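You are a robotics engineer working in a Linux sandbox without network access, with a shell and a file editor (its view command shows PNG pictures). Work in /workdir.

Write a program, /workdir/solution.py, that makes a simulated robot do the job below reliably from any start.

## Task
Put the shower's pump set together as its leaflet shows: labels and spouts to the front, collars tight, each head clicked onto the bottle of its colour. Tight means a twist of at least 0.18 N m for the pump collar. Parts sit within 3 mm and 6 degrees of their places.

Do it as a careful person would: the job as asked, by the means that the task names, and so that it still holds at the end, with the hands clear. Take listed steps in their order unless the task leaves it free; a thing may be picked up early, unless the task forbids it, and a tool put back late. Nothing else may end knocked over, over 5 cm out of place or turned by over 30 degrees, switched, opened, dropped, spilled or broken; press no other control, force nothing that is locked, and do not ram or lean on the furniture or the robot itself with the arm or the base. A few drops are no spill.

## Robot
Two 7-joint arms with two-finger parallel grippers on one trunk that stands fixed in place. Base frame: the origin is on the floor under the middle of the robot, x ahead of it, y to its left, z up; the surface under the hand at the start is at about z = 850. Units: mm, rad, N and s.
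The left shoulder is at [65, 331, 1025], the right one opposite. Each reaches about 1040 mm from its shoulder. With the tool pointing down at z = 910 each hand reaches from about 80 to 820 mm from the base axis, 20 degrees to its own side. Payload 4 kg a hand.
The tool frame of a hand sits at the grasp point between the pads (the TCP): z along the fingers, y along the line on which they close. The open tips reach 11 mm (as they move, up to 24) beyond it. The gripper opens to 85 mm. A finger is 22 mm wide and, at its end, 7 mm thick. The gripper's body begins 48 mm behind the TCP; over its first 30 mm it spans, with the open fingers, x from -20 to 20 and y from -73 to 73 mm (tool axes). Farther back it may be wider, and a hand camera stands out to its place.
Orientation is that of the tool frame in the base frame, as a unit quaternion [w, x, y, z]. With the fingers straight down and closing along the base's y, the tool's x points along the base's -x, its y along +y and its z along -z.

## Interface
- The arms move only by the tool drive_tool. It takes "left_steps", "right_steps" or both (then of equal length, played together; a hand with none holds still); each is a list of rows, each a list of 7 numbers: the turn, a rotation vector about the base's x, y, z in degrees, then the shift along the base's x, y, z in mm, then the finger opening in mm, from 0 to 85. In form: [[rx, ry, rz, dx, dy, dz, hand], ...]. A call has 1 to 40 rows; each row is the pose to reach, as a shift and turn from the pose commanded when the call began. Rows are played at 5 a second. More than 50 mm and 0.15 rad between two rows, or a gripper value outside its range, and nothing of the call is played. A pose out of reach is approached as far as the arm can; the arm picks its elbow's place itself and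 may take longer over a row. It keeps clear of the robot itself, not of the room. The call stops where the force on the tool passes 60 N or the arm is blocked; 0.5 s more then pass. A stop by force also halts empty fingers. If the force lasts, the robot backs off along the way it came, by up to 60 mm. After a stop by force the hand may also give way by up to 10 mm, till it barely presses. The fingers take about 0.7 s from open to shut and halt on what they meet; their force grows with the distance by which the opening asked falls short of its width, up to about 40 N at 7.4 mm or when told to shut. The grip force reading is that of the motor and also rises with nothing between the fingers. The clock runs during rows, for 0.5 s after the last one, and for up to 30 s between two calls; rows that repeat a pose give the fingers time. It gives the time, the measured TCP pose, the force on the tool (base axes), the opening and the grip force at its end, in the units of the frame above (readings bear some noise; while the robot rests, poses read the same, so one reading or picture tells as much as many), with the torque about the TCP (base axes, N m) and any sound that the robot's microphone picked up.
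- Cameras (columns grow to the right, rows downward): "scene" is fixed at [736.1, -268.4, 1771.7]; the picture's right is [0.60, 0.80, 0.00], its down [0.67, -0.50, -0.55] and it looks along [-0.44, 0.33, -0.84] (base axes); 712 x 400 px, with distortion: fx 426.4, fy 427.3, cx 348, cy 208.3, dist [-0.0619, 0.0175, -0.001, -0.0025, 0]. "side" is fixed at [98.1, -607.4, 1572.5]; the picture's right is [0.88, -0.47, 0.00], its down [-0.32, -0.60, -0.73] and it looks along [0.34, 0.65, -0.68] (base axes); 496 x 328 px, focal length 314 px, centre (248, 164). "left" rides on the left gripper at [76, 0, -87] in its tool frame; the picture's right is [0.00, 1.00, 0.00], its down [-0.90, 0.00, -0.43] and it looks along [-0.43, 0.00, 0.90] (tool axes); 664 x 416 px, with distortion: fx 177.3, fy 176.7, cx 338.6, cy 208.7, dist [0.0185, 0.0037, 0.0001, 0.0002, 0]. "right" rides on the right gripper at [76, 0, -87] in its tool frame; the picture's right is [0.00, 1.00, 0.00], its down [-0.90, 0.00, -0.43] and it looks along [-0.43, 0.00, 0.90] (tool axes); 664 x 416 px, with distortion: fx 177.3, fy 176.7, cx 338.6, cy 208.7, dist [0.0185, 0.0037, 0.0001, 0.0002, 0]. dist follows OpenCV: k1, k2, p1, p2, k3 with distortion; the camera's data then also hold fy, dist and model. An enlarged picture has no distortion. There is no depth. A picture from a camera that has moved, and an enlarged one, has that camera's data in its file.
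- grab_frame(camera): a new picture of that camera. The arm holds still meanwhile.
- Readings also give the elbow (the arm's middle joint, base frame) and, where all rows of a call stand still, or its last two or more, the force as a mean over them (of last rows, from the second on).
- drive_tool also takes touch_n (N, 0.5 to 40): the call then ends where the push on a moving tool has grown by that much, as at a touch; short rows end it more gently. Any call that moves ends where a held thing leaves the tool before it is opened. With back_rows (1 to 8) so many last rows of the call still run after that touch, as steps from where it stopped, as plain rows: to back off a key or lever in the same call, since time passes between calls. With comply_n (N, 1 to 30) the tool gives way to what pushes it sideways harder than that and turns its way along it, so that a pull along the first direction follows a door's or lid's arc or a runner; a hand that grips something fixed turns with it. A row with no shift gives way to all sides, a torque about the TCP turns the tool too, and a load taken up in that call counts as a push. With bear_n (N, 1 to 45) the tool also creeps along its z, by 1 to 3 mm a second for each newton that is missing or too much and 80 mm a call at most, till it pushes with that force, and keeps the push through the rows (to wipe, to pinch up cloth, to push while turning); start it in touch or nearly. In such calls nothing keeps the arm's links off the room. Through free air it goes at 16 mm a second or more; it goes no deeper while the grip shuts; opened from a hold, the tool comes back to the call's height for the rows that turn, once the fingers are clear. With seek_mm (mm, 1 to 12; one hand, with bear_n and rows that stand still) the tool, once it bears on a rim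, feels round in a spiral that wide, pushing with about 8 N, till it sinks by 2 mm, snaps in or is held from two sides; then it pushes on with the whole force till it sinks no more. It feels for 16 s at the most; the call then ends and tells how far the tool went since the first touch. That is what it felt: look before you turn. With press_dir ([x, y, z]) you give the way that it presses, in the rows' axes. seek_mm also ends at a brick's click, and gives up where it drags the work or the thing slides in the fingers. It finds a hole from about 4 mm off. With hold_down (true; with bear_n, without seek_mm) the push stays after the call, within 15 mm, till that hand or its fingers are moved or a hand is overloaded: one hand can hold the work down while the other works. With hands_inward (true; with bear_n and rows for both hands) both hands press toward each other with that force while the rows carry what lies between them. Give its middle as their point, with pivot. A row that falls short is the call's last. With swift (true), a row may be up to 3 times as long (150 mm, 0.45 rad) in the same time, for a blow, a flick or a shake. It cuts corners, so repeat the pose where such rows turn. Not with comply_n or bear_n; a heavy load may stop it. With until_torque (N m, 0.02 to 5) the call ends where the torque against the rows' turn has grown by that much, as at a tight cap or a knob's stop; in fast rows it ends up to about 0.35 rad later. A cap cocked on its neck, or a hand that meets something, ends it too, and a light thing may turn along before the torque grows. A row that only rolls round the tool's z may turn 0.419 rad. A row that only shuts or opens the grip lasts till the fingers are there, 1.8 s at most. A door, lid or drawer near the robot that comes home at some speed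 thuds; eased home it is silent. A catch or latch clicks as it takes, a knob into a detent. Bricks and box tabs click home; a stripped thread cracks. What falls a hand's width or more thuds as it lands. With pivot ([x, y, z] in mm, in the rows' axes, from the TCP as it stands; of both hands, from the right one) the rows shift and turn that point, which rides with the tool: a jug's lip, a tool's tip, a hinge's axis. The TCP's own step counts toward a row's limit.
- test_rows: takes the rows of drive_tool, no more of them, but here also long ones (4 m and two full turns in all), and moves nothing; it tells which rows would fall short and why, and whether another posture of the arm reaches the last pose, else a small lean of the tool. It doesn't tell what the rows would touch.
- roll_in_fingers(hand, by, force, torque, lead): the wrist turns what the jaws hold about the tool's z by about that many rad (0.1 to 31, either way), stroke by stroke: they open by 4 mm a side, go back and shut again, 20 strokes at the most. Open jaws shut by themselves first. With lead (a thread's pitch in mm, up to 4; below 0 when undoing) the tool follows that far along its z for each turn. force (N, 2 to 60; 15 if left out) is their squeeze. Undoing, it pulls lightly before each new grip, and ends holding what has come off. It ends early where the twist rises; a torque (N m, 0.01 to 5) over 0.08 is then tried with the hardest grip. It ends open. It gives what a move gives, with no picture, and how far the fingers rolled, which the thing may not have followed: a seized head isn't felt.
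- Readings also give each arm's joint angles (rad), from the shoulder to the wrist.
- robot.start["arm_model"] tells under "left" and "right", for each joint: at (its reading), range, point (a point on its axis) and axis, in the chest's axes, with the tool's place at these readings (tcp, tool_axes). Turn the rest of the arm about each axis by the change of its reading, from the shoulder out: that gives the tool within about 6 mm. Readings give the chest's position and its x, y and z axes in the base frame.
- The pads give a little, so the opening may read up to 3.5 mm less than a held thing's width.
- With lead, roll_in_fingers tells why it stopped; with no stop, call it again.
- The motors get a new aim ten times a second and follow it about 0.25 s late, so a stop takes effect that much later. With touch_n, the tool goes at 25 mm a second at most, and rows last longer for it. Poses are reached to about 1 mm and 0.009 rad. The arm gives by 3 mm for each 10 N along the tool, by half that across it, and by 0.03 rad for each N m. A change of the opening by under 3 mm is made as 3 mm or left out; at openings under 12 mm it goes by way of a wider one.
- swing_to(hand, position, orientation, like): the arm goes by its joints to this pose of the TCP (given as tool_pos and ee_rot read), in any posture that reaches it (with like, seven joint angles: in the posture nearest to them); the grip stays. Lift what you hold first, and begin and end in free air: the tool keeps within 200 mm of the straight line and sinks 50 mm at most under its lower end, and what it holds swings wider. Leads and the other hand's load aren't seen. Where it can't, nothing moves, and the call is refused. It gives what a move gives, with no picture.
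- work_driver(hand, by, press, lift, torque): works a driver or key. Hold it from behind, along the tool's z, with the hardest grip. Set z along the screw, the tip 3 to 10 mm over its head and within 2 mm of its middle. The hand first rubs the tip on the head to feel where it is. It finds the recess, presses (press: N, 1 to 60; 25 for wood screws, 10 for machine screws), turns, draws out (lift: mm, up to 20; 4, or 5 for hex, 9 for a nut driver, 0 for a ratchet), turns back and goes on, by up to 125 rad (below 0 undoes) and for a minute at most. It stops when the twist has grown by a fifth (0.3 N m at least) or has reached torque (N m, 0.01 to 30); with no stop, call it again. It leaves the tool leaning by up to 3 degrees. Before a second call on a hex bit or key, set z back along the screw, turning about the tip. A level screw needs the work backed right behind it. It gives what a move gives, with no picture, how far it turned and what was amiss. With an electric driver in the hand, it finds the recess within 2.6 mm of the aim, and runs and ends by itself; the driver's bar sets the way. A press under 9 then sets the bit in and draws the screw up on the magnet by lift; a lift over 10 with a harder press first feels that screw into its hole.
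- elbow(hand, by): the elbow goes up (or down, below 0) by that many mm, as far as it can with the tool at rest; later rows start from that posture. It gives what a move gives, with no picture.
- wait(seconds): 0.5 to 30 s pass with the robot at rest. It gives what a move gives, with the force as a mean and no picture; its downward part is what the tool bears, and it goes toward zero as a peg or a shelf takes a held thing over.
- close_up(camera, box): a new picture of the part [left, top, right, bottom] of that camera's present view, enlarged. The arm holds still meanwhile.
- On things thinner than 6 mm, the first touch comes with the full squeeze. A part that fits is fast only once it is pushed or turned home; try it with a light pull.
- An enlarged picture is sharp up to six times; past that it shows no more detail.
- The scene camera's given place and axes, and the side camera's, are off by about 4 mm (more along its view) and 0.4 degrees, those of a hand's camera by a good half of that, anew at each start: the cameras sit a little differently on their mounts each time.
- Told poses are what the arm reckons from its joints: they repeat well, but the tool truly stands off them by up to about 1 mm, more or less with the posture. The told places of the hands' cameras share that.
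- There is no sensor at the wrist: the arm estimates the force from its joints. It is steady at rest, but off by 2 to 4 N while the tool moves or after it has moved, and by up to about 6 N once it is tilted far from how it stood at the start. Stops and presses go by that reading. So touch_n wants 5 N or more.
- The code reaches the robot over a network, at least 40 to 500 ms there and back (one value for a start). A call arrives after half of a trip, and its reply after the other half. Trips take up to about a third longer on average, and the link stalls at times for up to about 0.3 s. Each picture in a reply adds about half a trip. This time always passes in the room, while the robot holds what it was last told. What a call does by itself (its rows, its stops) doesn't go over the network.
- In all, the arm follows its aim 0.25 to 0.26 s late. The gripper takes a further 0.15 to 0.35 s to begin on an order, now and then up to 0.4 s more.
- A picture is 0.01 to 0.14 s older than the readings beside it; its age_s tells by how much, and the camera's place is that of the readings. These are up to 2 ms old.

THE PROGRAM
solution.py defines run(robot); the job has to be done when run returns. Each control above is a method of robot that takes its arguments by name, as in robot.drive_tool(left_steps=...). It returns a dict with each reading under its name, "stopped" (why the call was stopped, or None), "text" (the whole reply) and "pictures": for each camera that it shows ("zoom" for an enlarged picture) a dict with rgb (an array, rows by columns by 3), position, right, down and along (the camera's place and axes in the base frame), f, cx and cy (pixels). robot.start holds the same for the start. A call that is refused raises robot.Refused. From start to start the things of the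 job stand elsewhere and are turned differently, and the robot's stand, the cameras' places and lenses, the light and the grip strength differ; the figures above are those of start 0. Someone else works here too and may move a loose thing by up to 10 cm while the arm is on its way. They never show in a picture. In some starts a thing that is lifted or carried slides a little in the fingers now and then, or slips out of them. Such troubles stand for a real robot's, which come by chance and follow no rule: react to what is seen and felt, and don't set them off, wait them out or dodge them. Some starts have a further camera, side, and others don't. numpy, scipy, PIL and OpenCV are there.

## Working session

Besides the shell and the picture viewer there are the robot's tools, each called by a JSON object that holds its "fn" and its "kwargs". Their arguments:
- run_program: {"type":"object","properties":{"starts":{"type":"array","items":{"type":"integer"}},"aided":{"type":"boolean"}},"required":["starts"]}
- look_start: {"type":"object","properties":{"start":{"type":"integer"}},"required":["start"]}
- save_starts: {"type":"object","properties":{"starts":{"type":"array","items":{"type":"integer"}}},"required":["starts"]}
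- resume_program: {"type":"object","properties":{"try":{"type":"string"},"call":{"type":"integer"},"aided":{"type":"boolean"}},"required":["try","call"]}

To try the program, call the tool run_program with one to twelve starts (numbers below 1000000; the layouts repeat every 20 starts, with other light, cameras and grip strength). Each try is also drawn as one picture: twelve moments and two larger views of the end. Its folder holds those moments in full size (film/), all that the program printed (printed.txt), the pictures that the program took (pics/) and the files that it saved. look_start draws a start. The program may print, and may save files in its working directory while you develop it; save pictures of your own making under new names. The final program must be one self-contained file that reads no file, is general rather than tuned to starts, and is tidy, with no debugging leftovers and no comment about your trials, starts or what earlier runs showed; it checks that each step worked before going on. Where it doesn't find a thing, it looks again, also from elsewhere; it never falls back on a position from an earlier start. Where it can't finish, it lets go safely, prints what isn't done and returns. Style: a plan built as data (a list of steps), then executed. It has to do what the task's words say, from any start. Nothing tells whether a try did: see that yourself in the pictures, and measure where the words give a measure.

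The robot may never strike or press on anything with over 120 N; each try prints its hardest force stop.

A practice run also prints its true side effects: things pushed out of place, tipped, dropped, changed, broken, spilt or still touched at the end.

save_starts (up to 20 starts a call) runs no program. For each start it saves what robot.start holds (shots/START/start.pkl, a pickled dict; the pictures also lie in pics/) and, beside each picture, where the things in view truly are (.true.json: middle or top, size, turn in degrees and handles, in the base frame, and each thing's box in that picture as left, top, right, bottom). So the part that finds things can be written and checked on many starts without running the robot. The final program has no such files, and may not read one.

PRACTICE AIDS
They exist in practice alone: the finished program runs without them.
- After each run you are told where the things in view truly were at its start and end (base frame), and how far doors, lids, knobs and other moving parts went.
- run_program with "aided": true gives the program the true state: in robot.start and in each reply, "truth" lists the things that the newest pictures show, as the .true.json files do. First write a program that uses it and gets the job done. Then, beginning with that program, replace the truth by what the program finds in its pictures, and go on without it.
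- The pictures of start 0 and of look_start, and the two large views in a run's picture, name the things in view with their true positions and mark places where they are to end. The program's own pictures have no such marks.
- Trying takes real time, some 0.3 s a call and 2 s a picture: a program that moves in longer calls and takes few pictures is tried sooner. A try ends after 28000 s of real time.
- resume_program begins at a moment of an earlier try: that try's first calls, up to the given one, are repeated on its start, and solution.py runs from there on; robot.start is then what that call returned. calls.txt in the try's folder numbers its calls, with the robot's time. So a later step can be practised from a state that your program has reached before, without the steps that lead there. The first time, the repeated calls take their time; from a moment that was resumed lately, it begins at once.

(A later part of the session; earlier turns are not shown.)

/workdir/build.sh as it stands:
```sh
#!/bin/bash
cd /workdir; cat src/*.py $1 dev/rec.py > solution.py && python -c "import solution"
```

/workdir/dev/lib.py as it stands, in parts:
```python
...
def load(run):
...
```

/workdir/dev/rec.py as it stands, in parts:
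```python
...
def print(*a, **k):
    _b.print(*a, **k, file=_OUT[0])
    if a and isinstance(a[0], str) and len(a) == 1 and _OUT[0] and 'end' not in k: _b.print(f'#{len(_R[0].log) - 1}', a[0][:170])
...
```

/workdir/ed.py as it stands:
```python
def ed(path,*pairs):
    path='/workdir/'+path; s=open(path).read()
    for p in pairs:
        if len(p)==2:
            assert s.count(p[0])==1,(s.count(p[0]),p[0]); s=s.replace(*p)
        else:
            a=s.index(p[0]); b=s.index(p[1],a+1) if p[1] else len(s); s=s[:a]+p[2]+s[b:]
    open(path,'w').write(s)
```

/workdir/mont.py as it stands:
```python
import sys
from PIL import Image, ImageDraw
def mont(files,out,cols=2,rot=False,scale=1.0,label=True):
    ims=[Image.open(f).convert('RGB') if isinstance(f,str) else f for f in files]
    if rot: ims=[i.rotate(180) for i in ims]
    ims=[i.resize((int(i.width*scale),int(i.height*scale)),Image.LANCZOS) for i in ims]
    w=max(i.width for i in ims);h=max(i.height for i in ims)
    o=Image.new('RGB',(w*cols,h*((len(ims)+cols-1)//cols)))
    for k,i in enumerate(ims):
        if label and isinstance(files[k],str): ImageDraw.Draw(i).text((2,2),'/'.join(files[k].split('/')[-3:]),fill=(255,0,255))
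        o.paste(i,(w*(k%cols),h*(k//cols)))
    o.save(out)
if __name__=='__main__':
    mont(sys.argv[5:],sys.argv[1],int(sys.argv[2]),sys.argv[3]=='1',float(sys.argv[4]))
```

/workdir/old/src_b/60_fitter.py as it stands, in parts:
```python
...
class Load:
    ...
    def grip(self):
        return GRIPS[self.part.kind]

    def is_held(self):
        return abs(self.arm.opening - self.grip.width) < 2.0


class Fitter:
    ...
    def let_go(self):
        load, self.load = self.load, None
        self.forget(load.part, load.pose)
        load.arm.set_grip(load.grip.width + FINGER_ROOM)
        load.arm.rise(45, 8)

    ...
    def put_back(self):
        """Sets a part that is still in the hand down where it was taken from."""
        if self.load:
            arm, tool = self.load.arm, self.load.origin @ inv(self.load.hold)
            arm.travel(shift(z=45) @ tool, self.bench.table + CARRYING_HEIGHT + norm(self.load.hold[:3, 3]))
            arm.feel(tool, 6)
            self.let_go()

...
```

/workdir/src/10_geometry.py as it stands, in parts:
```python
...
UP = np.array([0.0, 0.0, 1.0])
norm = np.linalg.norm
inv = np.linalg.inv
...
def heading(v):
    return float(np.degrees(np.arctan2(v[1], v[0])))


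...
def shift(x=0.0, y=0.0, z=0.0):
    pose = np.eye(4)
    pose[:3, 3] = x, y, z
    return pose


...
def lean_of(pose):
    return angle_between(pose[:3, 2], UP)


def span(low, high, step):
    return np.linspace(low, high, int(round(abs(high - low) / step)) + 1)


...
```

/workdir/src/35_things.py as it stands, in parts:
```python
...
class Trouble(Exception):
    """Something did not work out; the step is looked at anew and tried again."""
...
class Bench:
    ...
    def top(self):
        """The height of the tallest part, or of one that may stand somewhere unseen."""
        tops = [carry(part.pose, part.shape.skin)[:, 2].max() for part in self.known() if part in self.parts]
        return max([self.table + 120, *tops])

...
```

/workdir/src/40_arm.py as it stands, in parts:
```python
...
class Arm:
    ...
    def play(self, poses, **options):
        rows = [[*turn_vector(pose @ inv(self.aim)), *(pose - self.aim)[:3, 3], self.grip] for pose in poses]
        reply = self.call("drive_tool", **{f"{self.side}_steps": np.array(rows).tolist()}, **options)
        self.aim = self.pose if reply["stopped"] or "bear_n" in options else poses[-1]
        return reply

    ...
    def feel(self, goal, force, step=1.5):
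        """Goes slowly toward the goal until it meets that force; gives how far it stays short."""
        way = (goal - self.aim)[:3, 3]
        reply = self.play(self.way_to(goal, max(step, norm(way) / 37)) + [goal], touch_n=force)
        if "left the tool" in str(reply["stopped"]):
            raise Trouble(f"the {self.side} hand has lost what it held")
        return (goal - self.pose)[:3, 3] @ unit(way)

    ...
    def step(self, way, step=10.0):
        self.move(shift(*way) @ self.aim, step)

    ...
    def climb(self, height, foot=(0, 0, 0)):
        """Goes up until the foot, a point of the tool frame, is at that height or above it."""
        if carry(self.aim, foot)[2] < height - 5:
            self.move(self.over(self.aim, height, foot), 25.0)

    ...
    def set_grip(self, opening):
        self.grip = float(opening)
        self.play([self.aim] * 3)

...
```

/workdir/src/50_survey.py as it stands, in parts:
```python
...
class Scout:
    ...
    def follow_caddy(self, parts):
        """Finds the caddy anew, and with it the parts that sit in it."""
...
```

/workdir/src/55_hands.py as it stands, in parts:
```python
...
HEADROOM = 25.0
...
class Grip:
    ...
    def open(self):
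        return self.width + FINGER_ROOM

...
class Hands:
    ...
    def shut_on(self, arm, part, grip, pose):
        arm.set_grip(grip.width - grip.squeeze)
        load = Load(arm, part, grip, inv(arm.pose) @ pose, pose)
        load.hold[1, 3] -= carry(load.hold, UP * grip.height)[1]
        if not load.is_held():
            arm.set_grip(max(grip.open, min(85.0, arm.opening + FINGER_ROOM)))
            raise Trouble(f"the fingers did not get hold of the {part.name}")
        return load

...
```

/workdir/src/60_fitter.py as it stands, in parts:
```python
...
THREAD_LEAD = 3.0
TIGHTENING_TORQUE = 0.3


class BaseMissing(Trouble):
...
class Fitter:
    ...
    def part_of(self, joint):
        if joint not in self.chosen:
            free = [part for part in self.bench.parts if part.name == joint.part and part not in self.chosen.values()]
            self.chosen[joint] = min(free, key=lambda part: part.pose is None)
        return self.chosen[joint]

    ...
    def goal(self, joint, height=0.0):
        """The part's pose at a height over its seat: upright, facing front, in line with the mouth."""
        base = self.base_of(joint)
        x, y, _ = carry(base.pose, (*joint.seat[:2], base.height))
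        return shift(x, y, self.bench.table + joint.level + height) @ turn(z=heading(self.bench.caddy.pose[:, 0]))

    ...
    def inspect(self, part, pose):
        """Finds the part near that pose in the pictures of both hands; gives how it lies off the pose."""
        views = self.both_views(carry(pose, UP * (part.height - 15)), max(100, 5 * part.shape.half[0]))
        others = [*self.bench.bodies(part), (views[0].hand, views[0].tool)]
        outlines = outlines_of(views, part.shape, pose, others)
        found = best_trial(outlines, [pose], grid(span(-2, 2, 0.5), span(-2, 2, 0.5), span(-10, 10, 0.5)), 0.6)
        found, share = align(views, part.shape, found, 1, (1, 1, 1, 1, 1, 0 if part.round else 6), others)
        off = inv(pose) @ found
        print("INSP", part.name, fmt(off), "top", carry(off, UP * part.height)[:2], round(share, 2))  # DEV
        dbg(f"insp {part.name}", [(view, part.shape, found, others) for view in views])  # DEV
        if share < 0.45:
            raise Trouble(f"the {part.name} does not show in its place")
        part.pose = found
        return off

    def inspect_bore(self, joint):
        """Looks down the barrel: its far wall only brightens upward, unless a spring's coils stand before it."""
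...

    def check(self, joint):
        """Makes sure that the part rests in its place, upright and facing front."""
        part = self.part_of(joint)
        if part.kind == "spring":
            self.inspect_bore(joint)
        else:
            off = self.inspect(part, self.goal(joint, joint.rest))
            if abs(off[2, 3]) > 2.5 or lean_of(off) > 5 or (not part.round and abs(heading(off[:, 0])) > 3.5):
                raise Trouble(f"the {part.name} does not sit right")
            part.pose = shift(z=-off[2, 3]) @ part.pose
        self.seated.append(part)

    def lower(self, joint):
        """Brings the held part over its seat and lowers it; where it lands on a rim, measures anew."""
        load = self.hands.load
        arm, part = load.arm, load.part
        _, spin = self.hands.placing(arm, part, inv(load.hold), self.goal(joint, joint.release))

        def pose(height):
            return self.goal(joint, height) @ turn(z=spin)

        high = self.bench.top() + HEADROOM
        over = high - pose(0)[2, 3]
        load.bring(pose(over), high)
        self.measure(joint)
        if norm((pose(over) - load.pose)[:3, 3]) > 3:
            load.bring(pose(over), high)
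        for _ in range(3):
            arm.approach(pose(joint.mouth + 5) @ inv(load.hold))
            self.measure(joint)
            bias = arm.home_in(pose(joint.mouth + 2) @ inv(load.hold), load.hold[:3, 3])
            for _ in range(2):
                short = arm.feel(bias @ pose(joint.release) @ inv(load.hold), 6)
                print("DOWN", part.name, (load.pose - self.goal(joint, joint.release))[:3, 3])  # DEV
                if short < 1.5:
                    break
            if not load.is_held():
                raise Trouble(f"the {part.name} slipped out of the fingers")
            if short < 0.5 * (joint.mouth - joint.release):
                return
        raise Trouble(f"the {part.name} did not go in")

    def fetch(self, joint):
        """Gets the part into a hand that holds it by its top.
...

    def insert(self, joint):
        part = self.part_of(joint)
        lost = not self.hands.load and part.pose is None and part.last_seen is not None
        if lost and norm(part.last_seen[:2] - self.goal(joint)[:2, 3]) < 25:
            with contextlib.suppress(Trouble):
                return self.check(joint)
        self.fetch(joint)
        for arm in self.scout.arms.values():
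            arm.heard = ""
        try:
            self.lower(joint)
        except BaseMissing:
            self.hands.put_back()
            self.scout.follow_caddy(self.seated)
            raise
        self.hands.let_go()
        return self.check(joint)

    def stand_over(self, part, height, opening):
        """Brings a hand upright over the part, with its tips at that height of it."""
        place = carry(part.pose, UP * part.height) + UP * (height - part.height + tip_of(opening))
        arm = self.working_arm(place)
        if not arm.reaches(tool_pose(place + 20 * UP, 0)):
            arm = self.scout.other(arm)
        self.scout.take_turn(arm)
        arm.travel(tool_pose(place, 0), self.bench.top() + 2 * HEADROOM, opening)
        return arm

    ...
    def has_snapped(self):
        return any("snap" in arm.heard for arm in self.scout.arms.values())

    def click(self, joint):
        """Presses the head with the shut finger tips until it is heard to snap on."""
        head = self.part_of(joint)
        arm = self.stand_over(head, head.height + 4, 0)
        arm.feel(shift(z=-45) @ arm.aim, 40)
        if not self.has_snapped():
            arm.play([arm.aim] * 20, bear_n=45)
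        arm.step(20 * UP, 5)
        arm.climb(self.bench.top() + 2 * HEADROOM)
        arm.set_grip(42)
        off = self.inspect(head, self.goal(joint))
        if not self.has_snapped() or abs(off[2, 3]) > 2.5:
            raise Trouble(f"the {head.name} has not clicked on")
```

{"fn": "run_program", "kwargs": {"starts": [29,39,36]}}

```text
start 29: the program ran to its end; ended at 1153 s after 565 calls; force stops 0; side effects: none; picture: runs/027_start29/film.png
truly, at the start (base frame, mm): shower caddy base middle [381.0, -3.0, 872.0], turned 78.0 degrees; pump barrel middle [351.0, 199.0, 910.0], turned -90.0 degrees; pump spring middle [243.0, -181.0, 861.0], turned 167.0 degrees; pump piston middle [323.0, -389.0, 877.0], turned 67.0 degrees; empty shampoo bottle middle [439.0, 303.0, 912.0], turned 99.0 degrees; pump barrel middle [350.0, 261.0, 910.0], turned -90.0 degrees; pump spring middle [287.0, -345.0, 866.0], turned -35.0 degrees; pump piston middle [216.0, -350.0, 872.0], turned -1.0 degrees; empty conditioner bottle middle [432.0, 376.0, 912.0], turned -90.0 degrees; pump barrel middle [351.0, 325.0, 910.0], turned -90.0 degrees; pump spring middle [461.0, -427.0, 866.0], turned 161.0 degrees; pump piston middle [296.0, -401.0, 877.0], turned -171.0 degrees; empty body wash bottle middle [432.0, 204.0, 912.0], turned -90.0 degrees; refill funnel middle [205.0, 194.0, 878.0], turned -83.0 degrees; bottle brush middle [272.0, 310.0, 908.0], turned -90.0 degrees; pump collar middle [369.0, -243.0, 865.0], turned -88.0 degrees
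truly, at the end (base frame, mm): shower caddy base middle [381.0, -3.0, 872.0], turned 78.0 degrees; pump barrel middle [342.0, -72.0, 929.0], turned -90.0 degrees; pump spring middle [357.0, 2.0, 957.0], turned 161.0 degrees; pump piston middle [342.0, -72.0, 990.0], turned 64.0 degrees; empty shampoo bottle middle [342.0, -72.0, 925.0], turned 79.0 degrees; pump barrel middle [358.0, 2.0, 929.0], turned -91.0 degrees; pump spring middle [373.0, 77.0, 957.0], turned -103.0 degrees; pump piston middle [357.0, 2.0, 989.0], turned -1.0 degrees; empty conditioner bottle middle [358.0, 2.0, 925.0], turned 79.0 degrees; pump barrel middle [373.0, 77.0, 929.0], turned -94.0 degrees; pump spring middle [342.0, -72.0, 957.0], turned 154.0 degrees; pump piston middle [373.0, 77.0, 989.0], turned -171.0 degrees; empty body wash bottle middle [374.0, 76.0, 925.0], turned 79.0 degrees; refill funnel middle [406.0, -50.0, 896.0], turned -103.0 degrees; bottle brush middle [424.0, 33.0, 921.0], turned -170.0 degrees; pump collar middle [342.0, -72.0, 981.0], turned 74.0 degrees

start 39: the program ran to its end; ended at 1302 s after 723 calls; force stops 0; side effects: pump spring on the floor; pump bottle orange is still touched; pump barrel is still touched; picture: runs/027_start39/film.png
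truly, at the start (base frame, mm): shower caddy base middle [327.0, 61.0, 872.0], turned 9.0 degrees; pump barrel middle [351.0, 199.0, 910.0], turned -90.0 degrees; pump spring middle [275.0, -297.0, 866.0], turned 46.0 degrees; pump piston middle [380.0, -387.0, 877.0], turned 27.0 degrees; empty shampoo bottle middle [414.0, 278.0, 912.0], turned 109.0 degrees; pump barrel middle [350.0, 261.0, 910.0], turned -90.0 degrees; pump spring middle [234.0, -172.0, 861.0], turned -178.0 degrees; pump piston middle [216.0, -291.0, 872.0], turned 161.0 degrees; empty conditioner bottle middle [432.0, 376.0, 912.0], turned -90.0 degrees; pump barrel middle [351.0, 324.0, 910.0], turned -90.0 degrees; pump spring middle [465.0, -215.0, 866.0], turned -159.0 degrees; pump piston middle [319.0, -297.0, 877.0], turned 147.0 degrees; empty body wash bottle middle [432.0, 204.0, 912.0], turned -90.0 degrees; refill funnel middle [285.0, 195.0, 883.0], turned 8.0 degrees; bottle brush middle [272.0, 310.0, 908.0], turned -90.0 degrees; pump collar middle [364.0, -220.0, 865.0], turned -90.0 degrees
truly, at the end (base frame, mm): shower caddy base middle [332.0, -23.0, 872.0], turned 37.0 degrees; pump barrel middle [318.0, -4.0, 929.0], turned -68.0 degrees; pump spring middle [-498.0, 726.0, 6.0], turned 85.0 degrees; pump piston middle [318.0, -4.0, 990.0], turned 31.0 degrees; empty shampoo bottle middle [23.0, 35.0, 766.0], turned 158.0 degrees; pump barrel middle [53.0, 224.0, 748.0], turned 83.0 degrees; pump spring middle [378.0, 42.0, 957.0], turned -172.0 degrees; pump piston middle [379.0, 42.0, 990.0], turned 166.0 degrees; empty conditioner bottle middle [318.0, -4.0, 925.0], turned 38.0 degrees; pump barrel middle [378.0, 42.0, 929.0], turned -69.0 degrees; pump spring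 middle [318.0, -4.0, 957.0], turned -175.0 degrees; pump piston middle [321.0, -295.0, 877.0], turned 144.0 degrees; empty body wash bottle middle [378.0, 42.0, 925.0], turned 38.0 degrees; refill funnel middle [320.0, -75.0, 896.0], turned -55.0 degrees; bottle brush middle [389.0, -23.0, 921.0], turned -34.0 degrees; pump collar middle [318.0, -4.0, 981.0], turned 19.0 degrees
#303 to insert the piston of the orange bottle: the piston did not go in
#322 to insert the piston of the orange bottle: the barrel does not show where it was
#359 to insert the piston of the orange bottle: the barrel does not show where it was
#395 to insert the piston of the orange bottle: the barrel does not show where it was
#431 to insert the piston of the orange bottle: the barrel does not show where it was
#468 to insert the piston of the orange bottle: the barrel does not show where it was
#504 to insert the piston of the orange bottle: the barrel does not show where it was
#504 gave up to insert the piston of the orange bottle

start 36: the program ran to its end; ended at 2330 s after 1184 calls; force stops 0; side effects: none; picture: runs/027_start36/film.png
truly, at the start (base frame, mm): shower caddy base middle [342.0, -66.0, 872.0], turned -177.0 degrees; pump barrel middle [344.0, 201.0, 910.0], turned -92.0 degrees; pump spring middle [324.0, -171.0, 861.0], turned -120.0 degrees; pump piston middle [235.0, -375.0, 877.0], turned 154.0 degrees; empty shampoo bottle middle [440.0, 308.0, 912.0], turned -6.0 degrees; pump barrel middle [346.0, 263.0, 910.0], turned -92.0 degrees; pump spring middle [315.0, -424.0, 866.0], turned 131.0 degrees; pump piston middle [280.0, -217.0, 877.0], turned -23.0 degrees; empty conditioner bottle middle [432.0, 375.0, 912.0], turned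 -92.0 degrees; pump barrel middle [349.0, 326.0, 910.0], turned -92.0 degrees; pump spring middle [484.0, -378.0, 861.0], turned -54.0 degrees; pump piston middle [272.0, -340.0, 877.0], turned 35.0 degrees; empty body wash bottle middle [425.0, 203.0, 912.0], turned -92.0 degrees; refill funnel middle [225.0, 178.0, 883.0], turned 82.0 degrees; bottle brush middle [269.0, 315.0, 908.0], turned -92.0 degrees; pump collar middle [364.0, -220.0, 865.0], turned -90.0 degrees
truly, at the end (base frame, mm): shower caddy base middle [326.0, -102.0, 872.0], turned 163.0 degrees; pump barrel middle [254.0, 41.0, 876.0], turned 109.0 degrees; pump spring middle [281.0, 51.0, 875.0], turned 109.0 degrees; pump piston middle [319.0, -125.0, 990.0], turned 122.0 degrees; empty shampoo bottle middle [361.0, -222.0, 897.0], turned 166.0 degrees; pump barrel middle [360.0, -225.0, 895.0], turned -145.0 degrees; pump spring middle [319.0, -125.0, 957.0], turned 113.0 degrees; pump piston middle [312.0, 62.0, 875.0], turned 109.0 degrees; empty conditioner bottle middle [319.0, -125.0, 925.0], turned 162.0 degrees; pump barrel middle [319.0, -124.0, 929.0], turned -129.0 degrees; pump spring middle [353.0, -252.0, 881.0], turned 172.0 degrees; pump piston middle [346.0, -281.0, 867.0], turned -19.0 degrees; empty body wash bottle middle [250.0, 40.0, 876.0], turned 133.0 degrees; refill funnel middle [375.0, -81.0, 896.0], turned -32.0 degrees; bottle brush middle [293.0, -56.0, 921.0], turned -77.0 degrees; pump collar middle [349.0, -270.0, 872.0], turned -35.0 degrees
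#282 to insert the piston of the orange bottle: the piston does not sit right
#296 to insert the piston of the orange bottle: the right arm was stopped: stopped in row 5 (right hand): the held thing left the tool; the commanded pose is now the measured 
#333 to insert the piston of the orange bottle: the barrel does not show where it was
#375 to insert the piston of the green bottle: the piston is no longer where it was
#415 to insert the piston of the blue bottle: the piston is no longer where it was
#444 to insert the piston of the blue bottle: the piston is no longer where it was
#462 to insert the piston of the blue bottle: the piston had to be pushed clear first
#480 to insert the piston of the blue bottle: the piston had to be pushed clear first
#530 to insert the collar of the orange bottle: the collar is no longer where it was
#578 to insert the collar of the green bottle: the collar is no longer where it was
#624 to insert the collar of the blue bottle: the collar is no longer where it was
#670 to insert the orange head of the orange bottle: the orange head is no longer where it was
#705 to insert the orange head of the orange bottle: the orange head does not sit right
#729 to insert the orange head of the orange bottle: the collar does not show where it was
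#765 to insert the orange head of the orange bottle: the collar does not show where it was
#801 to insert the orange head of the orange bottle: the collar does not show where it was
#839 to insert the orange head of the orange bottle: the collar does not show where it was
#875 to insert the orange head of the orange bottle: the collar does not show where it was
#875 gave up to insert the orange head of the orange bottle
#879 to insert the green head of the green bottle: the green head is no longer where it was
#924 to insert the blue head of the blue bottle: the blue head is no longer where it was
#956 to insert the blue head of the blue bottle: the blue head does not sit right
#984 to insert the blue head of the blue bottle: the collar does not show where it was
#1020 to insert the blue head of the blue bottle: the collar does not show where it was
#1056 to insert the blue head of the blue bottle: the collar does not show where it was
#1094 to insert the blue head of the blue bottle: the collar does not show where it was
#1130 to insert the blue head of the blue bottle: the collar does not show where it was
#1130 gave up to insert the blue head of the blue bottle
```

```bash
cd /workdir; awk '/STEP insert the piston of the orange/,/# 312 /' runs/027_start39/out.txt | grep -v 'pic \|stray' | cut -c1-175 | head -48
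```

```text
STEP insert the piston of the orange bottle [real 490 cpu 51]
grasp right 0.0 36 [ 0.    0.   50.88] lean [-0.  0.] yaw 0.0
   # 267 drive r  t 425.0 [319.3, -296.2, 1034.3] F [0.2, -0.3, 0.7] Tz 0.07 op 18.0 0.0 j7 -0.115 
   # 268 drive r  t 426.6 [319.2, -296.4, 946.4] F [-0.8, -1.1, 0.6] Tz 0.2 op 18.0 0.0 j7 -0.134 
PICK piston [ 318.94 -296.36  855.34] lean [-0.03  0.08] yaw -2.9 moved [-0.01  0.17  0.01] 0.95
   # 270 drive r {'touch_n': 8} t 429.4 [319.3, -296.6, 905.7] F [-0.2, -0.8, 1.4] Tz 0.17 op 18.0 0.0 j7 -0.187 
   # 271 drive r  t 430.9 [319.4, -296.6, 905.8] F [-0.4, -0.8, 1.3] Tz 0.17 op 8.4 35.5 j7 -0.187 
   # 272 drive r  t 432.7 [319.2, -296.3, 951.5] F [0.4, -1.6, -2.2] Tz 0.1 op 8.4 35.5 j7 -0.173 
   # 273 drive r  t 434.5 [319.1, -296.3, 1059.8] F [-0.1, -1.2, -0.1] Tz 0.06 op 8.4 35.1 j7 -0.155 
   # 274 drive r  t 437.5 [248.0, 73.9, 1060.1] F [0.2, -1.5, -0.7] Tz 0.04 op 8.4 35.4 j7 -1.34 
slide? 0.65 0.72
MEAS piston hold [-0.15 -0.05  0.24] [-0.19 -0.22 -0.  ] base [ 0.04 -0.06  0.19] off [-0.89  0.1   0.26] [0.88 0.82 0.86 0.77]
   # 277 drive r {'touch_n': 8} t 439.7 [249.0, 73.5, 1039.8] F [0.1, -1.1, 1.0] Tz -0.05 op 8.4 35.0 j7 -1.342 
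slide? 0.69 0.69
MEAS piston hold [ 0.12 -0.04 -0.16] [-0.08  0.08 -0.  ] base [0.03 0.06 0.06] off [-0.9   0.12  0.25] [0.88 0.8  0.83 0.75]
   # 280 drive r  t 441.1 [249.0, 73.6, 1038.4] F [-0.4, -1.1, 0.6] Tz 0.05 op 8.4 35.3 j7 -1.344 
   # 281 drive r  t 441.9 [247.6, 73.0, 1036.6] F [-0.4, -0.5, 0.1] Tz 0.0 op 8.4 34.9 j7 -1.346 
   # 282 drive r  t 442.6 [248.6, 74.0, 1038.3] F [-0.6, -1.7, -0.8] Tz 0.06 op 8.4 35.1 j7 -1.344 
   # 283 drive r  t 443.4 [248.6, 73.7, 1036.9] F [-0.4, -1.4, -0.4] Tz -0.07 op 8.4 35.3 j7 -1.344 
   # 284 drive r  t 444.2 [248.5, 73.1, 1038.4] F [-0.8, -0.7, -0.9] Tz -0.02 op 8.4 35.6 j7 -1.344 
homed 4 [ 0.23 -0.34  0.  ] [-0.35 -0.27  0.  ]
   # 285 drive r {'touch_n': 6} t 446.3 [248.6, 73.4, 1032.1] F [-1.3, -1.0, 0.7] Tz 0.11 op 8.4 35.6 j7 -1.346 stopped in row 7 (right hand): touch
DOWN piston [ 0.22 -0.04 12.73]
   # 286 drive r {'touch_n': 6} t 448.1 [248.4, 73.2, 1029.1] F [-0.8, -0.6, 1.3] Tz 0.13 op 8.4 34.7 j7 -1.347 stopped in row 6 (right hand): touch
DOWN piston [ 0.13 -0.24  9.73]
   # 287 drive r {'touch_n': 8} t 449.5 [248.0, 73.0, 1039.6] F [-0.7, -0.3, -1.4] Tz -0.03 op 8.4 35.3 j7 -1.34 
slide? 0.59 0.68
MEAS piston hold [ 0.1  -0.01 -0.17] [ 0.16 -0.06  0.  ] base [ 0.35  0.14 -0.02] off [-0.79  0.    0.21] [0.76 0.6  0.61 0.3 ]
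   # 290 drive r  t 450.9 [248.1, 72.9, 1038.6] F [-0.4, -0.2, -1.0] Tz 0.19 op 8.4 34.6 j7 -1.34 
   # 291 drive r  t 451.7 [248.4, 73.3, 1037.1] F [0.0, -1.1, 0.2] Tz 0.1 op 8.4 35.4 j7 -1.342 
homed 1 [-0.28 -0.17  0.  ] [0.24 0.29 0.  ]
   # 292 drive r {'touch_n': 6} t 454.1 [248.6, 74.1, 1029.2] F [-0.7, -0.3, 0.7] Tz 0.08 op 8.4 35.2 j7 -1.346 stopped in row 9 (right hand): touch
DOWN piston [-0.08  0.63 10.  ]
   # 293 drive r {'touch_n': 6} t 455.6 [248.6, 74.3, 1029.0] F [-0.8, -0.9, -0.3] Tz 0.02 op 8.4 35.4 j7 -1.34 stopped in row 4 (right hand): touch
DOWN piston [-0.08  0.42  9.8 ]
   # 294 drive r {'touch_n': 8} t 456.9 [248.1, 73.0, 1040.1] F [-0.7, -0.1, -1.6] Tz -0.06 op 8.4 35.1 j7 -1.339 
slide? 0.59 0.67
MEAS piston hold [-0.25  0.01  0.34] [ 0.1   0.07 -0.  ] base [ 4.17  0.12 -0.12] off [-0.84  0.09  0.07] [0.77 0.59 0.6  0.26]
   # 297 drive r  t 458.6 [252.2, 73.5, 1039.6] F [-1.8, 0.1, -0.7] Tz 0.01 op 8.4 35.1 j7 -1.33 
   # 298 drive r  t 459.4 [253.2, 73.0, 1038.4] F [-1.6, 0.3, -0.1] Tz 0.0 op 8.4 35.4 j7 -1.328 
   # 299 drive r  t 460.1 [253.0, 73.3, 1037.1] F [-1.0, 0.3, 0.0] Tz 0.03 op 8.4 35.2 j7 -1.33 
homed 1 [-0.05 -0.25  0.  ] [-0.08  0.28  0.  ]
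   # 300 drive r {'touch_n': 6} t 462.4 [252.3, 73.7, 1029.5] F [-1.0, -0.3, 2.0] Tz -0.04 op 8.4 35.1 j7 -1.335 stopped in row 8 (right hand): touch
DOWN piston [-0.75  0.15  9.96]
   # 301 drive r {'touch_n': 6} t 463.7 [252.8, 73.6, 1029.5] F [-1.2, 0.3, 1.8] Tz 0.07 op 8.4 35.4 j7 -1.333 stopped in row 4 (right hand): touch
DOWN piston [-0.45 -0.16  9.96]
   # 302 drive r  t 464.9 [252.6, 73.6, 1029.5] F [-1.0, 0.4, 1.4] Tz 0.08 op 8.4 35.0 j7 -1.333 
   # 303 drive r  t 466.1 [252.2, 73.7, 1060.2] F [0.1, -0.1, -0.8] Tz 0.11 op 8.4 34.7 j7 -1.319 
```

```bash
cd /workdir && awk '/STEP insert the piston of the orange/,/# 297 /' runs/027_start36/out.txt | grep -v 'pic \|stray' | cut -c1-175 | head -42
```

```text
STEP insert the piston of the orange bottle [real 509 cpu 50]
grasp right 0.0 36 [ 0.    0.   50.88] lean [-0.  0.] yaw 0.0
   # 261 drive r  t 443.6 [279.6, -217.6, 1034.2] F [1.9, 2.0, 2.0] Tz 0.09 op 17.5 0.1 j7 -0.497 
   # 262 drive r  t 445.3 [279.7, -216.6, 946.0] F [-0.4, 0.4, 1.3] Tz 0.13 op 17.5 0.0 j7 -0.471 
PICK piston [ 280.14 -216.78  855.13] lean [-0.07  0.02] yaw 3.9 moved [0.45 0.21 0.01] 0.94
   # 264 drive r {'touch_n': 8} t 448.2 [280.5, -216.5, 906.1] F [0.8, 0.5, 2.4] Tz 0.16 op 17.5 0.1 j7 -0.386 
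   # 265 drive r  t 450.1 [280.6, -216.4, 906.2] F [0.9, 0.5, 2.5] Tz 0.16 op 8.4 18.5 j7 -0.386 
   # 266 drive r  t 452.0 [280.1, -216.6, 951.5] F [-0.1, 0.8, -0.3] Tz -0.2 op 8.4 18.7 j7 -0.41 
   # 267 drive r  t 453.9 [280.0, -216.2, 1060.7] F [-0.8, 0.5, 2.5] Tz 0.08 op 8.4 18.3 j7 -0.456 
   # 268 drive r  t 456.0 [420.4, -84.4, 1060.4] F [-0.6, -0.4, 1.6] Tz -0.08 op 8.4 18.0 j7 -0.539 
slide? 0.56 0.67
MEAS piston hold [ 0.17 -0.07  0.01] [-0.25  0.07  0.  ] base [0.76 0.53 0.28] off [-1.24 -0.43  0.71] [0.9  0.78 0.88 0.72]
   # 271 drive r {'touch_n': 8} t 458.9 [420.6, -84.6, 1040.0] F [-0.8, 0.9, 0.8] Tz 0.07 op 8.4 18.4 j7 -0.536 
slide? 0.58 0.68
MEAS piston hold [ 0.27 -0.02 -0.32] [-0.18 -0.16  0.  ] base [-0.21 -0.57  0.14] off [-1.06 -0.44  0.65] [0.91 0.78 0.82 0.67]
   # 274 drive r  t 460.7 [420.4, -85.2, 1038.2] F [-0.1, 0.9, 0.8] Tz 0.02 op 8.4 18.3 j7 -0.532 
   # 275 drive r  t 461.6 [420.3, -85.0, 1036.1] F [-0.3, 0.3, 0.8] Tz 0.06 op 8.4 17.9 j7 -0.534 
   # 276 drive r  t 462.5 [419.6, -84.9, 1039.0] F [0.0, 0.3, 0.4] Tz -0.05 op 8.4 18.1 j7 -0.534 
homed 2 [-0.24  0.08  0.  ] [-0.51  0.12  0.  ]
   # 277 drive r {'touch_n': 6} t 464.7 [419.6, -85.1, 1032.3] F [-0.5, -0.6, 1.1] Tz 0.17 op 8.4 17.6 j7 -0.534 stopped in row 7 (right hand): touch
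DOWN piston [-0.24 -0.12 12.9 ]
   # 278 drive r {'touch_n': 6} t 467.0 [420.1, -84.7, 1025.8] F [-0.2, -0.5, 2.1] Tz 0.07 op 8.4 17.7 j7 -0.534 stopped in row 8 (right hand): touch
DOWN piston [0.26 0.28 6.4 ]
   # 279 drive r  t 468.5 [419.7, -85.3, 1026.0] F [0.0, -0.3, 2.3] Tz 0.06 op 18.5 0.1 j7 -0.532 
   # 280 drive r  t 470.6 [419.6, -85.0, 1071.2] F [-0.2, 0.7, 0.0] Tz -0.2 op 18.5 0.0 j7 -0.541 
INSP piston [1.72 0.27 7.15] lean [-0.22  0.42] yaw -0.0 top [2.04 0.44] 0.69
to insert the piston of the orange bottle: the piston does not sit right
STEP insert the piston of the orange bottle [real 545 cpu 51]
grasp right 0.1 36 [-0.   -0.   50.88] lean [ 0. -0.] yaw 180.0
   # 283 drive r  t 472.6 [417.5, -85.9, 1069.6] F [0.4, 0.9, 0.0] Tz 0.0 op 18.5 0.1 j7 -0.49 
   # 284 drive r  t 473.7 [417.7, -85.8, 1066.4] F [0.6, 0.7, 0.4] Tz 0.1 op 17.8 0.1 j7 -0.49 
PICK piston [419.89 -85.12 975.3 ] lean [ 0.26 -0.42] yaw -178.4 moved [1.55 0.01 0.01] 0.92
   # 286 drive r {'touch_n': 8} t 476.8 [419.2, -84.9, 1025.9] F [0.7, -0.4, 1.3] Tz 0.11 op 17.8 0.0 j7 -0.517 
   # 287 drive r  t 478.5 [419.2, -84.9, 1026.1] F [0.7, -0.3, 1.4] Tz 0.1 op 8.4 39.5 j7 -0.517 
   # 288 drive r  t 480.4 [418.8, -85.3, 1071.2] F [-0.6, 0.6, 1.2] Tz -0.21 op 8.4 39.9 j7 -0.522 
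   # 289 drive r  t 481.5 [419.2, -84.9, 1060.0] F [-0.4, 0.9, 2.3] Tz 0.05 op 8.4 39.2 j7 -0.545 
slide? 0.46 0.58
MEAS piston hold [-0.11  0.06  0.29] [-0.1  -0.02 -0.  ] base [ 2.37 -0.25 -0.24] off [-1.09 -0.01  0.09] [0.65 0.44 0.49 0.2 ]
   # 292 drive r  t 484.6 [281.8, -215.2, 1061.8] F [4.9, 2.8, 4.1] Tz 0.13 op 8.4 24.7 j7 -0.435 
   # 293 drive r  t 485.7 [280.9, -217.4, 1061.0] F [6.6, 2.2, 4.9] Tz 0.15 op 8.8 25.1 j7 -0.435 
   # 294 drive r  t 487.3 [277.5, -218.4, 971.5] F [-1.0, -0.6, 0.5] Tz 0.19 op 3.1 0.0 j7 -0.421 heard: thud | stopped in row 5 (right hand): the held thing left the tool; th
   # 295 drive r  t 488.6 [277.6, -218.4, 971.5] F [-0.7, -0.4, 0.7] Tz 0.18 op 3.1 0.0 j7 -0.421 
```

```bash
cd /workdir && for r in 027_start29 027_start39 027_start36 025_start4 024_start2; do echo $r; grep -B1 'DOWN piston' runs/$r/out.txt | grep -v '^--' | sed 's/.* F /F /; s/ Tz.*j7 [-0-9.]*//; s/(right hand)//' | paste - - | tail -4 | cut -c1-110; done; python - <<'E'
import pickle
L=pickle.load(open('/workdir/runs/027_start39/log.pkl','rb'))
for i in (285,286): print(L[i][1]['right_steps'][-1],len(L[i][1]['right_steps']),[l for l in L[i][2]['text'].split('\n') if 'left' not in l and 'chest' not in l and 'joint' not in l])
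E
```

```text
027_start29
F [1.7, 0.0, 0.7] 	DOWN piston [0.39 0.74 0.38]
F [-0.4, 0.4, 0.3] 	DOWN piston [ 0.52 -0.05  0.27]
F [0.7, 0.6, 0.2] 	DOWN piston [-0.42 -0.56 -0.05]
027_start39
F [-1.0, -0.3, 2.0] stopped in row 8 : touch	DOWN piston [-0.75  0.15  9.96]
F [-1.2, 0.3, 1.8] stopped in row 4 : touch	DOWN piston [-0.45 -0.16  9.96]
F [0.3, -0.3, 0.6] 	DOWN piston [-0.38  0.4  -0.11]
F [-0.3, 0.8, 0.1] 	DOWN piston [-0.12 -0.08  0.34]
027_start36
F [-0.2, -0.5, 2.1] stopped in row 8 : touch	DOWN piston [0.26 0.28 6.4 ]
F [0.1, 1.5, 1.7] 	DOWN piston [ 0.02  0.26 -0.47]
F [-0.5, 0.1, 1.9] 	DOWN piston [-0.28  0.06 -0.25]
F [0.1, 1.0, 3.1] 	DOWN piston [-0.1   0.34 -0.05]
025_start4
F [0.5, 0.7, 0.9] 	DOWN piston [ 0.14 -0.07 -0.02]
F [1.5, -0.7, 1.1] 	DOWN piston [-0.03 -0.31 -0.22]
024_start2
F [1.2, -0.2, -1.2] 	DOWN piston [ 0.18 -0.08 -0.11]
F [1.5, -1.0, 2.4] 	DOWN piston [ 0.09 -0.09  0.78]
F [1.9, -0.9, 0.0] 	DOWN piston [-0.57 -0.61  0.36]
[-3.895534156167732e-17, 9.725158993996275e-18, 6.250136230128974e-20, 0.0, 0.0, -19.0, 4.199999999999999] 14 ['t: 446.3', 'right_tool_pos: [248.6, 73.4, 1032.1]', 'right_ee_rot: [-0.004, 1.0, -0.001, 0.001]', 'right_wrist_force: [-1.3, -1.0, 0.7]', 'right_ft_torque: [0.0, -0.1, 0.11]', 'right_opening: 8.4', 'right_finger_force: 35.6', 'right_elbow: [184.8, -229.1, 1414.2]', "stopped in row 7 (right hand): the force on the tool changed by as much as was asked; the commanded pose now lies on the row's line, as far along as the tool got"]
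[-0.04300511319138862, 0.010461335695679174, 0.11459604327649894, -0.565755541849768, -0.19526254435163537, -12.730674845829753, 4.199999999999999] 10 ['t: 448.1', 'right_tool_pos: [248.4, 73.2, 1029.1]', 'right_ee_rot: [-0.004, 1.0, -0.001, 0.002]', 'right_wrist_force: [-0.8, -0.6, 1.3]', 'right_ft_torque: [0.15, -0.03, 0.13]', 'right_opening: 8.4', 'right_finger_force: 34.7', 'right_elbow: [185.0, -227.8, 1413.1]', "stopped in row 6 (right hand): the force on the tool changed by as much as was asked; the commanded pose now lies on the row's line, as far along as the tool got"]
```

```bash
cd /workdir && rm -f v/*.png; python mont.py v/a.png 1 0 0.9 runs/027_start39/d0279* runs/027_start39/d0289* runs/027_start36/d0282*; python - <<'E'
import json,glob
for s in (16,19,2):
    t=json.load(open(glob.glob(f'/workdir/shots/{s}/pics/*scene.true.json')[0])); t=t if isinstance(t,list) else list(t.values())[0]
    print([{k:v for k,v in x.items() if k not in('box',)} for x in t if 'piston' in x['name']][:1])
E
```

```text
Traceback (most recent call last):
  File "<stdin>", line 4, in <module>
TypeError: 'float' object is not iterable
```

View /workdir/v/a.png

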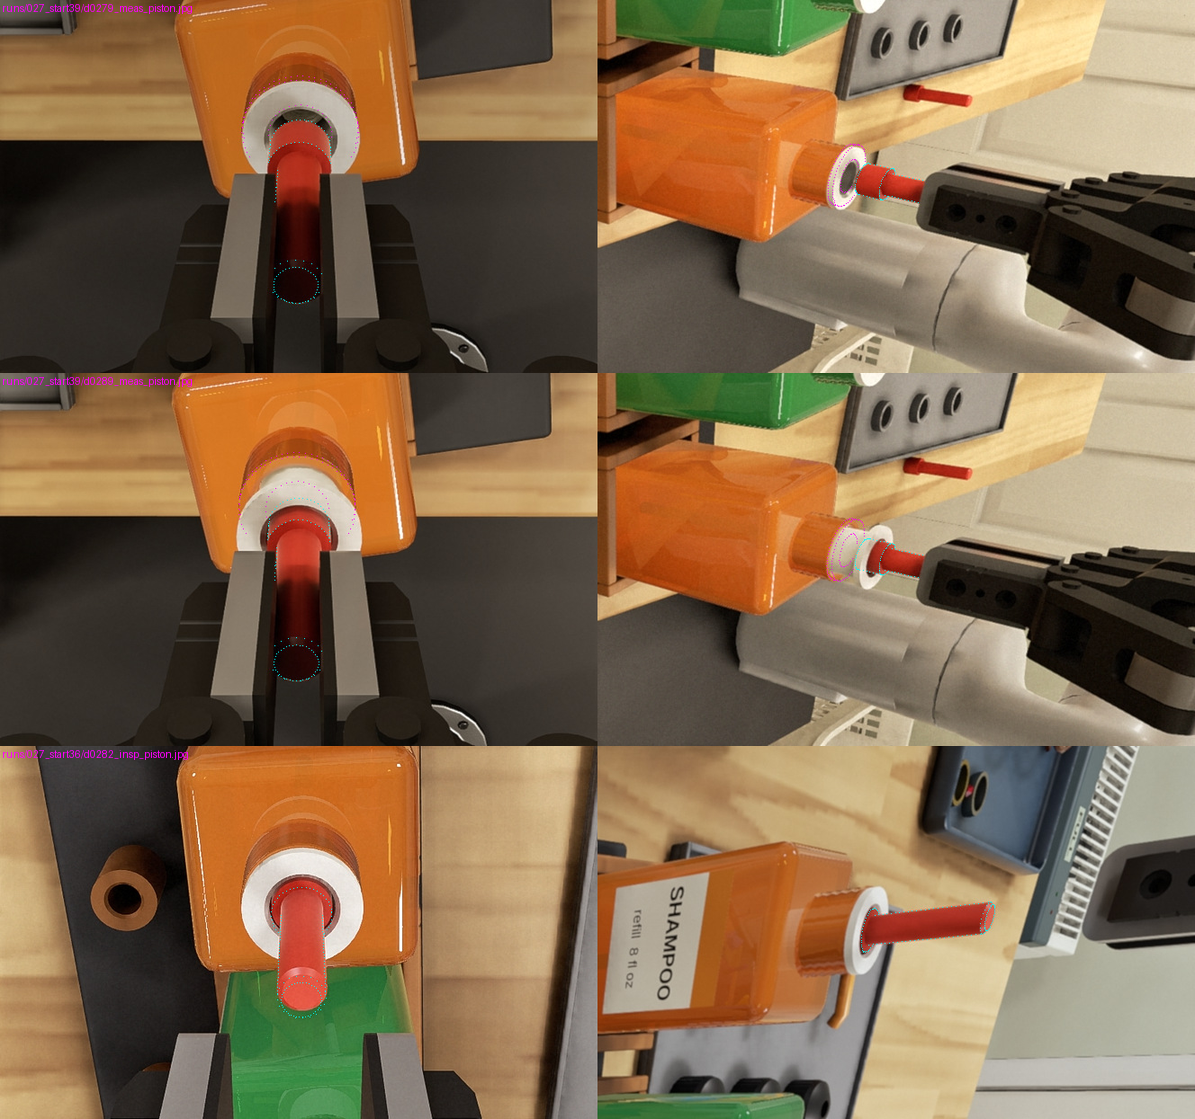

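```bash
cd /workdir
python - <<'E'
from ed import ed
ed('src/60_fitter.py',
('span(-10, 10, 0.5)), 0.6)','span(-6, 14, 0.5)), 0.6)'),
('    def check(','    def lower','''    def check(self, joint):
        """Makes sure that the part rests in its place, upright and facing front; one that stands proud is pressed."""
        part = self.part_of(joint)
        if part.kind == "spring":
            return self.inspect_bore(joint)
        for may_press in (part.kind != "collar", False):
            off = self.inspect(part, self.goal(joint, joint.rest))
            if lean_of(off) > 5 or (not part.round and abs(heading(off[:, 0])) > 3.5):
                raise Trouble(f"the {part.name} sits askew")
            if not (may_press and 1.5 < off[2, 3] < joint.mouth - ENTRY):
                break
            self.press(joint)
        if abs(off[2, 3]) > 2.5:
            raise Trouble(f"the {part.name} is not down in its place")
        part.pose = shift(z=-off[2, 3]) @ part.pose

'''),
('''        """Brings the held part over its seat and lowers it; where it lands on a rim, measures anew."""''',
'''        """Brings the held part over its seat and lowers it; tells whether it went stiffly.

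        A part that lands on the rim is lifted and measured anew. One that has entered is never
        lifted, since it might take its base along, but pushed on.
        """'''),
('            for _ in range(2):\n                short','        raise Trouble(f"the {part.name} did not go in")','''            end = bias @ pose(joint.release) @ inv(load.hold)
            for _ in range(2):
                short = arm.feel(end, 6)
                print("DOWN", part.name, (load.pose - self.goal(joint, joint.release))[:3, 3])  # DEV
                if short < 1.5:
                    return False
            if not load.is_held():
                raise Trouble(f"the {part.name} slipped out of the fingers")
            if part.kind == "collar":
                if short < 4:
                    return False
            elif joint.release + short < joint.mouth - ENTRY:
                arm.feel(shift(z=-10) @ end, 20)
                print("PUSH", part.name, (load.pose - self.goal(joint, joint.release))[:3, 3])  # DEV
                arm.aim = arm.pose
                return True
'''),
('TIGHTENING_TORQUE = 0.3\n','TIGHTENING_TORQUE = 0.3\nENTRY = 1.5\n'),
('    def insert(','    def stand_over','''    def fell_into_place(self, joint):
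        """Whether a part that was lost over its seat has ended in it."""
        part = self.part_of(joint)
        lost = not self.hands.load and part.pose is None and part.last_seen is not None
        if lost and norm(part.last_seen[:2] - self.goal(joint)[:2, 3]) < 25:
            with contextlib.suppress(Trouble):
                self.check(joint)
                return True
        return False

    def insert(self, joint):
        if not self.fell_into_place(joint):
            self.fetch(joint)
            for arm in self.scout.arms.values():
                arm.heard = ""
            try:
                stiff = self.lower(joint)
            except BaseMissing:
                self.hands.put_back()
                self.scout.follow_caddy(self.seated)
                raise
            self.hands.let_go()
            if stiff:
                self.press(joint)
            self.check(joint)
        self.seated.append(self.part_of(joint))

'''),
('    def click(',None,'''    def press(self, joint):
        """Presses a part home with the shut finger tips."""
        part = self.part_of(joint)
        part.pose = self.goal(joint, joint.mouth)
        arm = self.stand_over(part, part.height, 0)
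        arm.feel(shift(z=-joint.mouth - 40) @ arm.aim, 40)
        if not self.has_snapped():
            arm.play([arm.aim] * 20, bear_n=45)
        arm.step(30 * UP, 5)
        arm.climb(self.bench.top() + 2 * HEADROOM)
        arm.set_grip(42)

    def click(self, joint):
        """Presses the head until it is heard to snap on."""
        head = self.part_of(joint)
        self.press(joint)
        off = self.inspect(head, self.goal(joint))
        if not self.has_snapped() or abs(off[2, 3]) > 2.5:
            raise Trouble(f"the {head.name} has not clicked on")
        if abs(heading(off[:, 0])) > 5.5:
            raise Trouble(f"the {head.name} has turned away from the front")
'''))
E
grep -n "aim = arm.pose\|self.aim = " src/*.py
```

```text
src/40_arm.py:28:        self.aim = self.pose
src/40_arm.py:85:        self.aim = self.pose if reply["stopped"] or "bear_n" in options else poses[-1]
src/40_arm.py:112:                self.aim = nudged(goal, 0.3 * error)
src/40_arm.py:114:            self.aim = self.pose
src/40_arm.py:186:            self.aim = self.pose
src/60_fitter.py:172:                arm.aim = arm.pose
```

```bash
cd /workdir && python - <<'E'
from ed import ed
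ed('src/60_fitter.py',('                arm.aim = arm.pose\n','                arm.play([arm.pose])\n'))
ed('src/55_hands.py',('        arm.set_grip(grip.width - grip.squeeze)\n','        arm.set_grip(grip.width - grip.squeeze - 3 * (part.fumbles > 2))\n'))
E
./build.sh; ls runs/027_start39/cp02*; echo '["027_start39", 266]' > dev/resume.json
```

```text
runs/027_start39/cp0223.pkl
runs/027_start39/cp0244.pkl
runs/027_start39/cp0266.pkl
```

{"fn": "resume_program", "kwargs": {"try": "027_start39", "call": 266}}

```text
start 39: the program ran to its end; ended at 1174 s after 308 calls; force stops 3, the hardest at 86 N; side effects: pump head blue is still touched; picture: runs/028_start39/film.png
truly, at the start (base frame, mm): shower caddy base middle [327.0, 61.0, 872.0], turned 9.0 degrees; pump barrel middle [351.0, 199.0, 910.0], turned -90.0 degrees; pump spring middle [275.0, -297.0, 866.0], turned 46.0 degrees; pump piston middle [380.0, -387.0, 877.0], turned 27.0 degrees; empty shampoo bottle middle [414.0, 278.0, 912.0], turned 109.0 degrees; pump barrel middle [350.0, 261.0, 910.0], turned -90.0 degrees; pump spring middle [234.0, -172.0, 861.0], turned -178.0 degrees; pump piston middle [216.0, -291.0, 872.0], turned 161.0 degrees; empty conditioner bottle middle [432.0, 376.0, 912.0], turned -90.0 degrees; pump barrel middle [351.0, 324.0, 910.0], turned -90.0 degrees; pump spring middle [465.0, -215.0, 866.0], turned -159.0 degrees; pump piston middle [319.0, -297.0, 877.0], turned 147.0 degrees; empty body wash bottle middle [432.0, 204.0, 912.0], turned -90.0 degrees; refill funnel middle [285.0, 195.0, 883.0], turned 8.0 degrees; bottle brush middle [272.0, 310.0, 908.0], turned -90.0 degrees; pump collar middle [364.0, -220.0, 865.0],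 turned -90.0 degrees
truly, at the end (base frame, mm): shower caddy base middle [327.0, 61.0, 872.0], turned 9.0 degrees; pump barrel middle [324.0, 85.0, 929.0], turned -94.0 degrees; pump spring middle [249.0, 73.0, 957.0], turned 4.0 degrees; pump piston middle [324.0, 85.0, 989.0], turned 33.0 degrees; empty shampoo bottle middle [249.0, 74.0, 925.0], turned 10.0 degrees; pump barrel middle [249.0, 73.0, 929.0], turned -93.0 degrees; pump spring middle [424.0, -246.0, 948.0], turned -65.0 degrees; pump piston middle [420.0, -249.0, 982.0], turned -77.0 degrees; empty conditioner bottle middle [324.0, 85.0, 925.0], turned 10.0 degrees; pump barrel middle [427.0, -243.0, 921.0], turned 28.0 degrees; pump spring middle [324.0, 86.0, 957.0], turned -167.0 degrees; pump piston middle [249.0, 73.0, 990.0], turned 149.0 degrees; empty body wash bottle middle [428.0, -243.0, 917.0], turned 124.0 degrees; refill funnel middle [285.0, 195.0, 883.0], turned 8.0 degrees; bottle brush middle [272.0, 310.0, 908.0], turned -90.0 degrees; pump collar middle [249.0, 74.0, 981.0], turned 117.0 degrees
#268 to insert the blue head of the blue bottle: the blue head sits askew
#282 to insert the blue head of the blue bottle: the left arm was stopped: stopped in row 7 (left hand): the force on the tool passed its limit at 77 N (the readings are from 
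#286 to insert the blue head of the blue bottle: the blue head does not show in the hand
#290 to insert the blue head of the blue bottle: the blue head does not show in the hand
#294 to insert the blue head of the blue bottle: the blue head does not show in the hand
#298 to insert the blue head of the blue bottle: the blue head does not show in the hand
#302 to insert the blue head of the blue bottle: the blue head does not show in the hand
#302 gave up to insert the blue head of the blue bottle
#304 the left arm was stopped: stopped in row 7 (left hand): the force on the tool passed its limit at 80 N (the readings are from after the stop); the commanded pose is now t
#308 The hands could not be taken clear: the left arm was stopped: stopped in row 7 (left hand): the force on the tool passed its limit at 86 N (the readings are from after th
```

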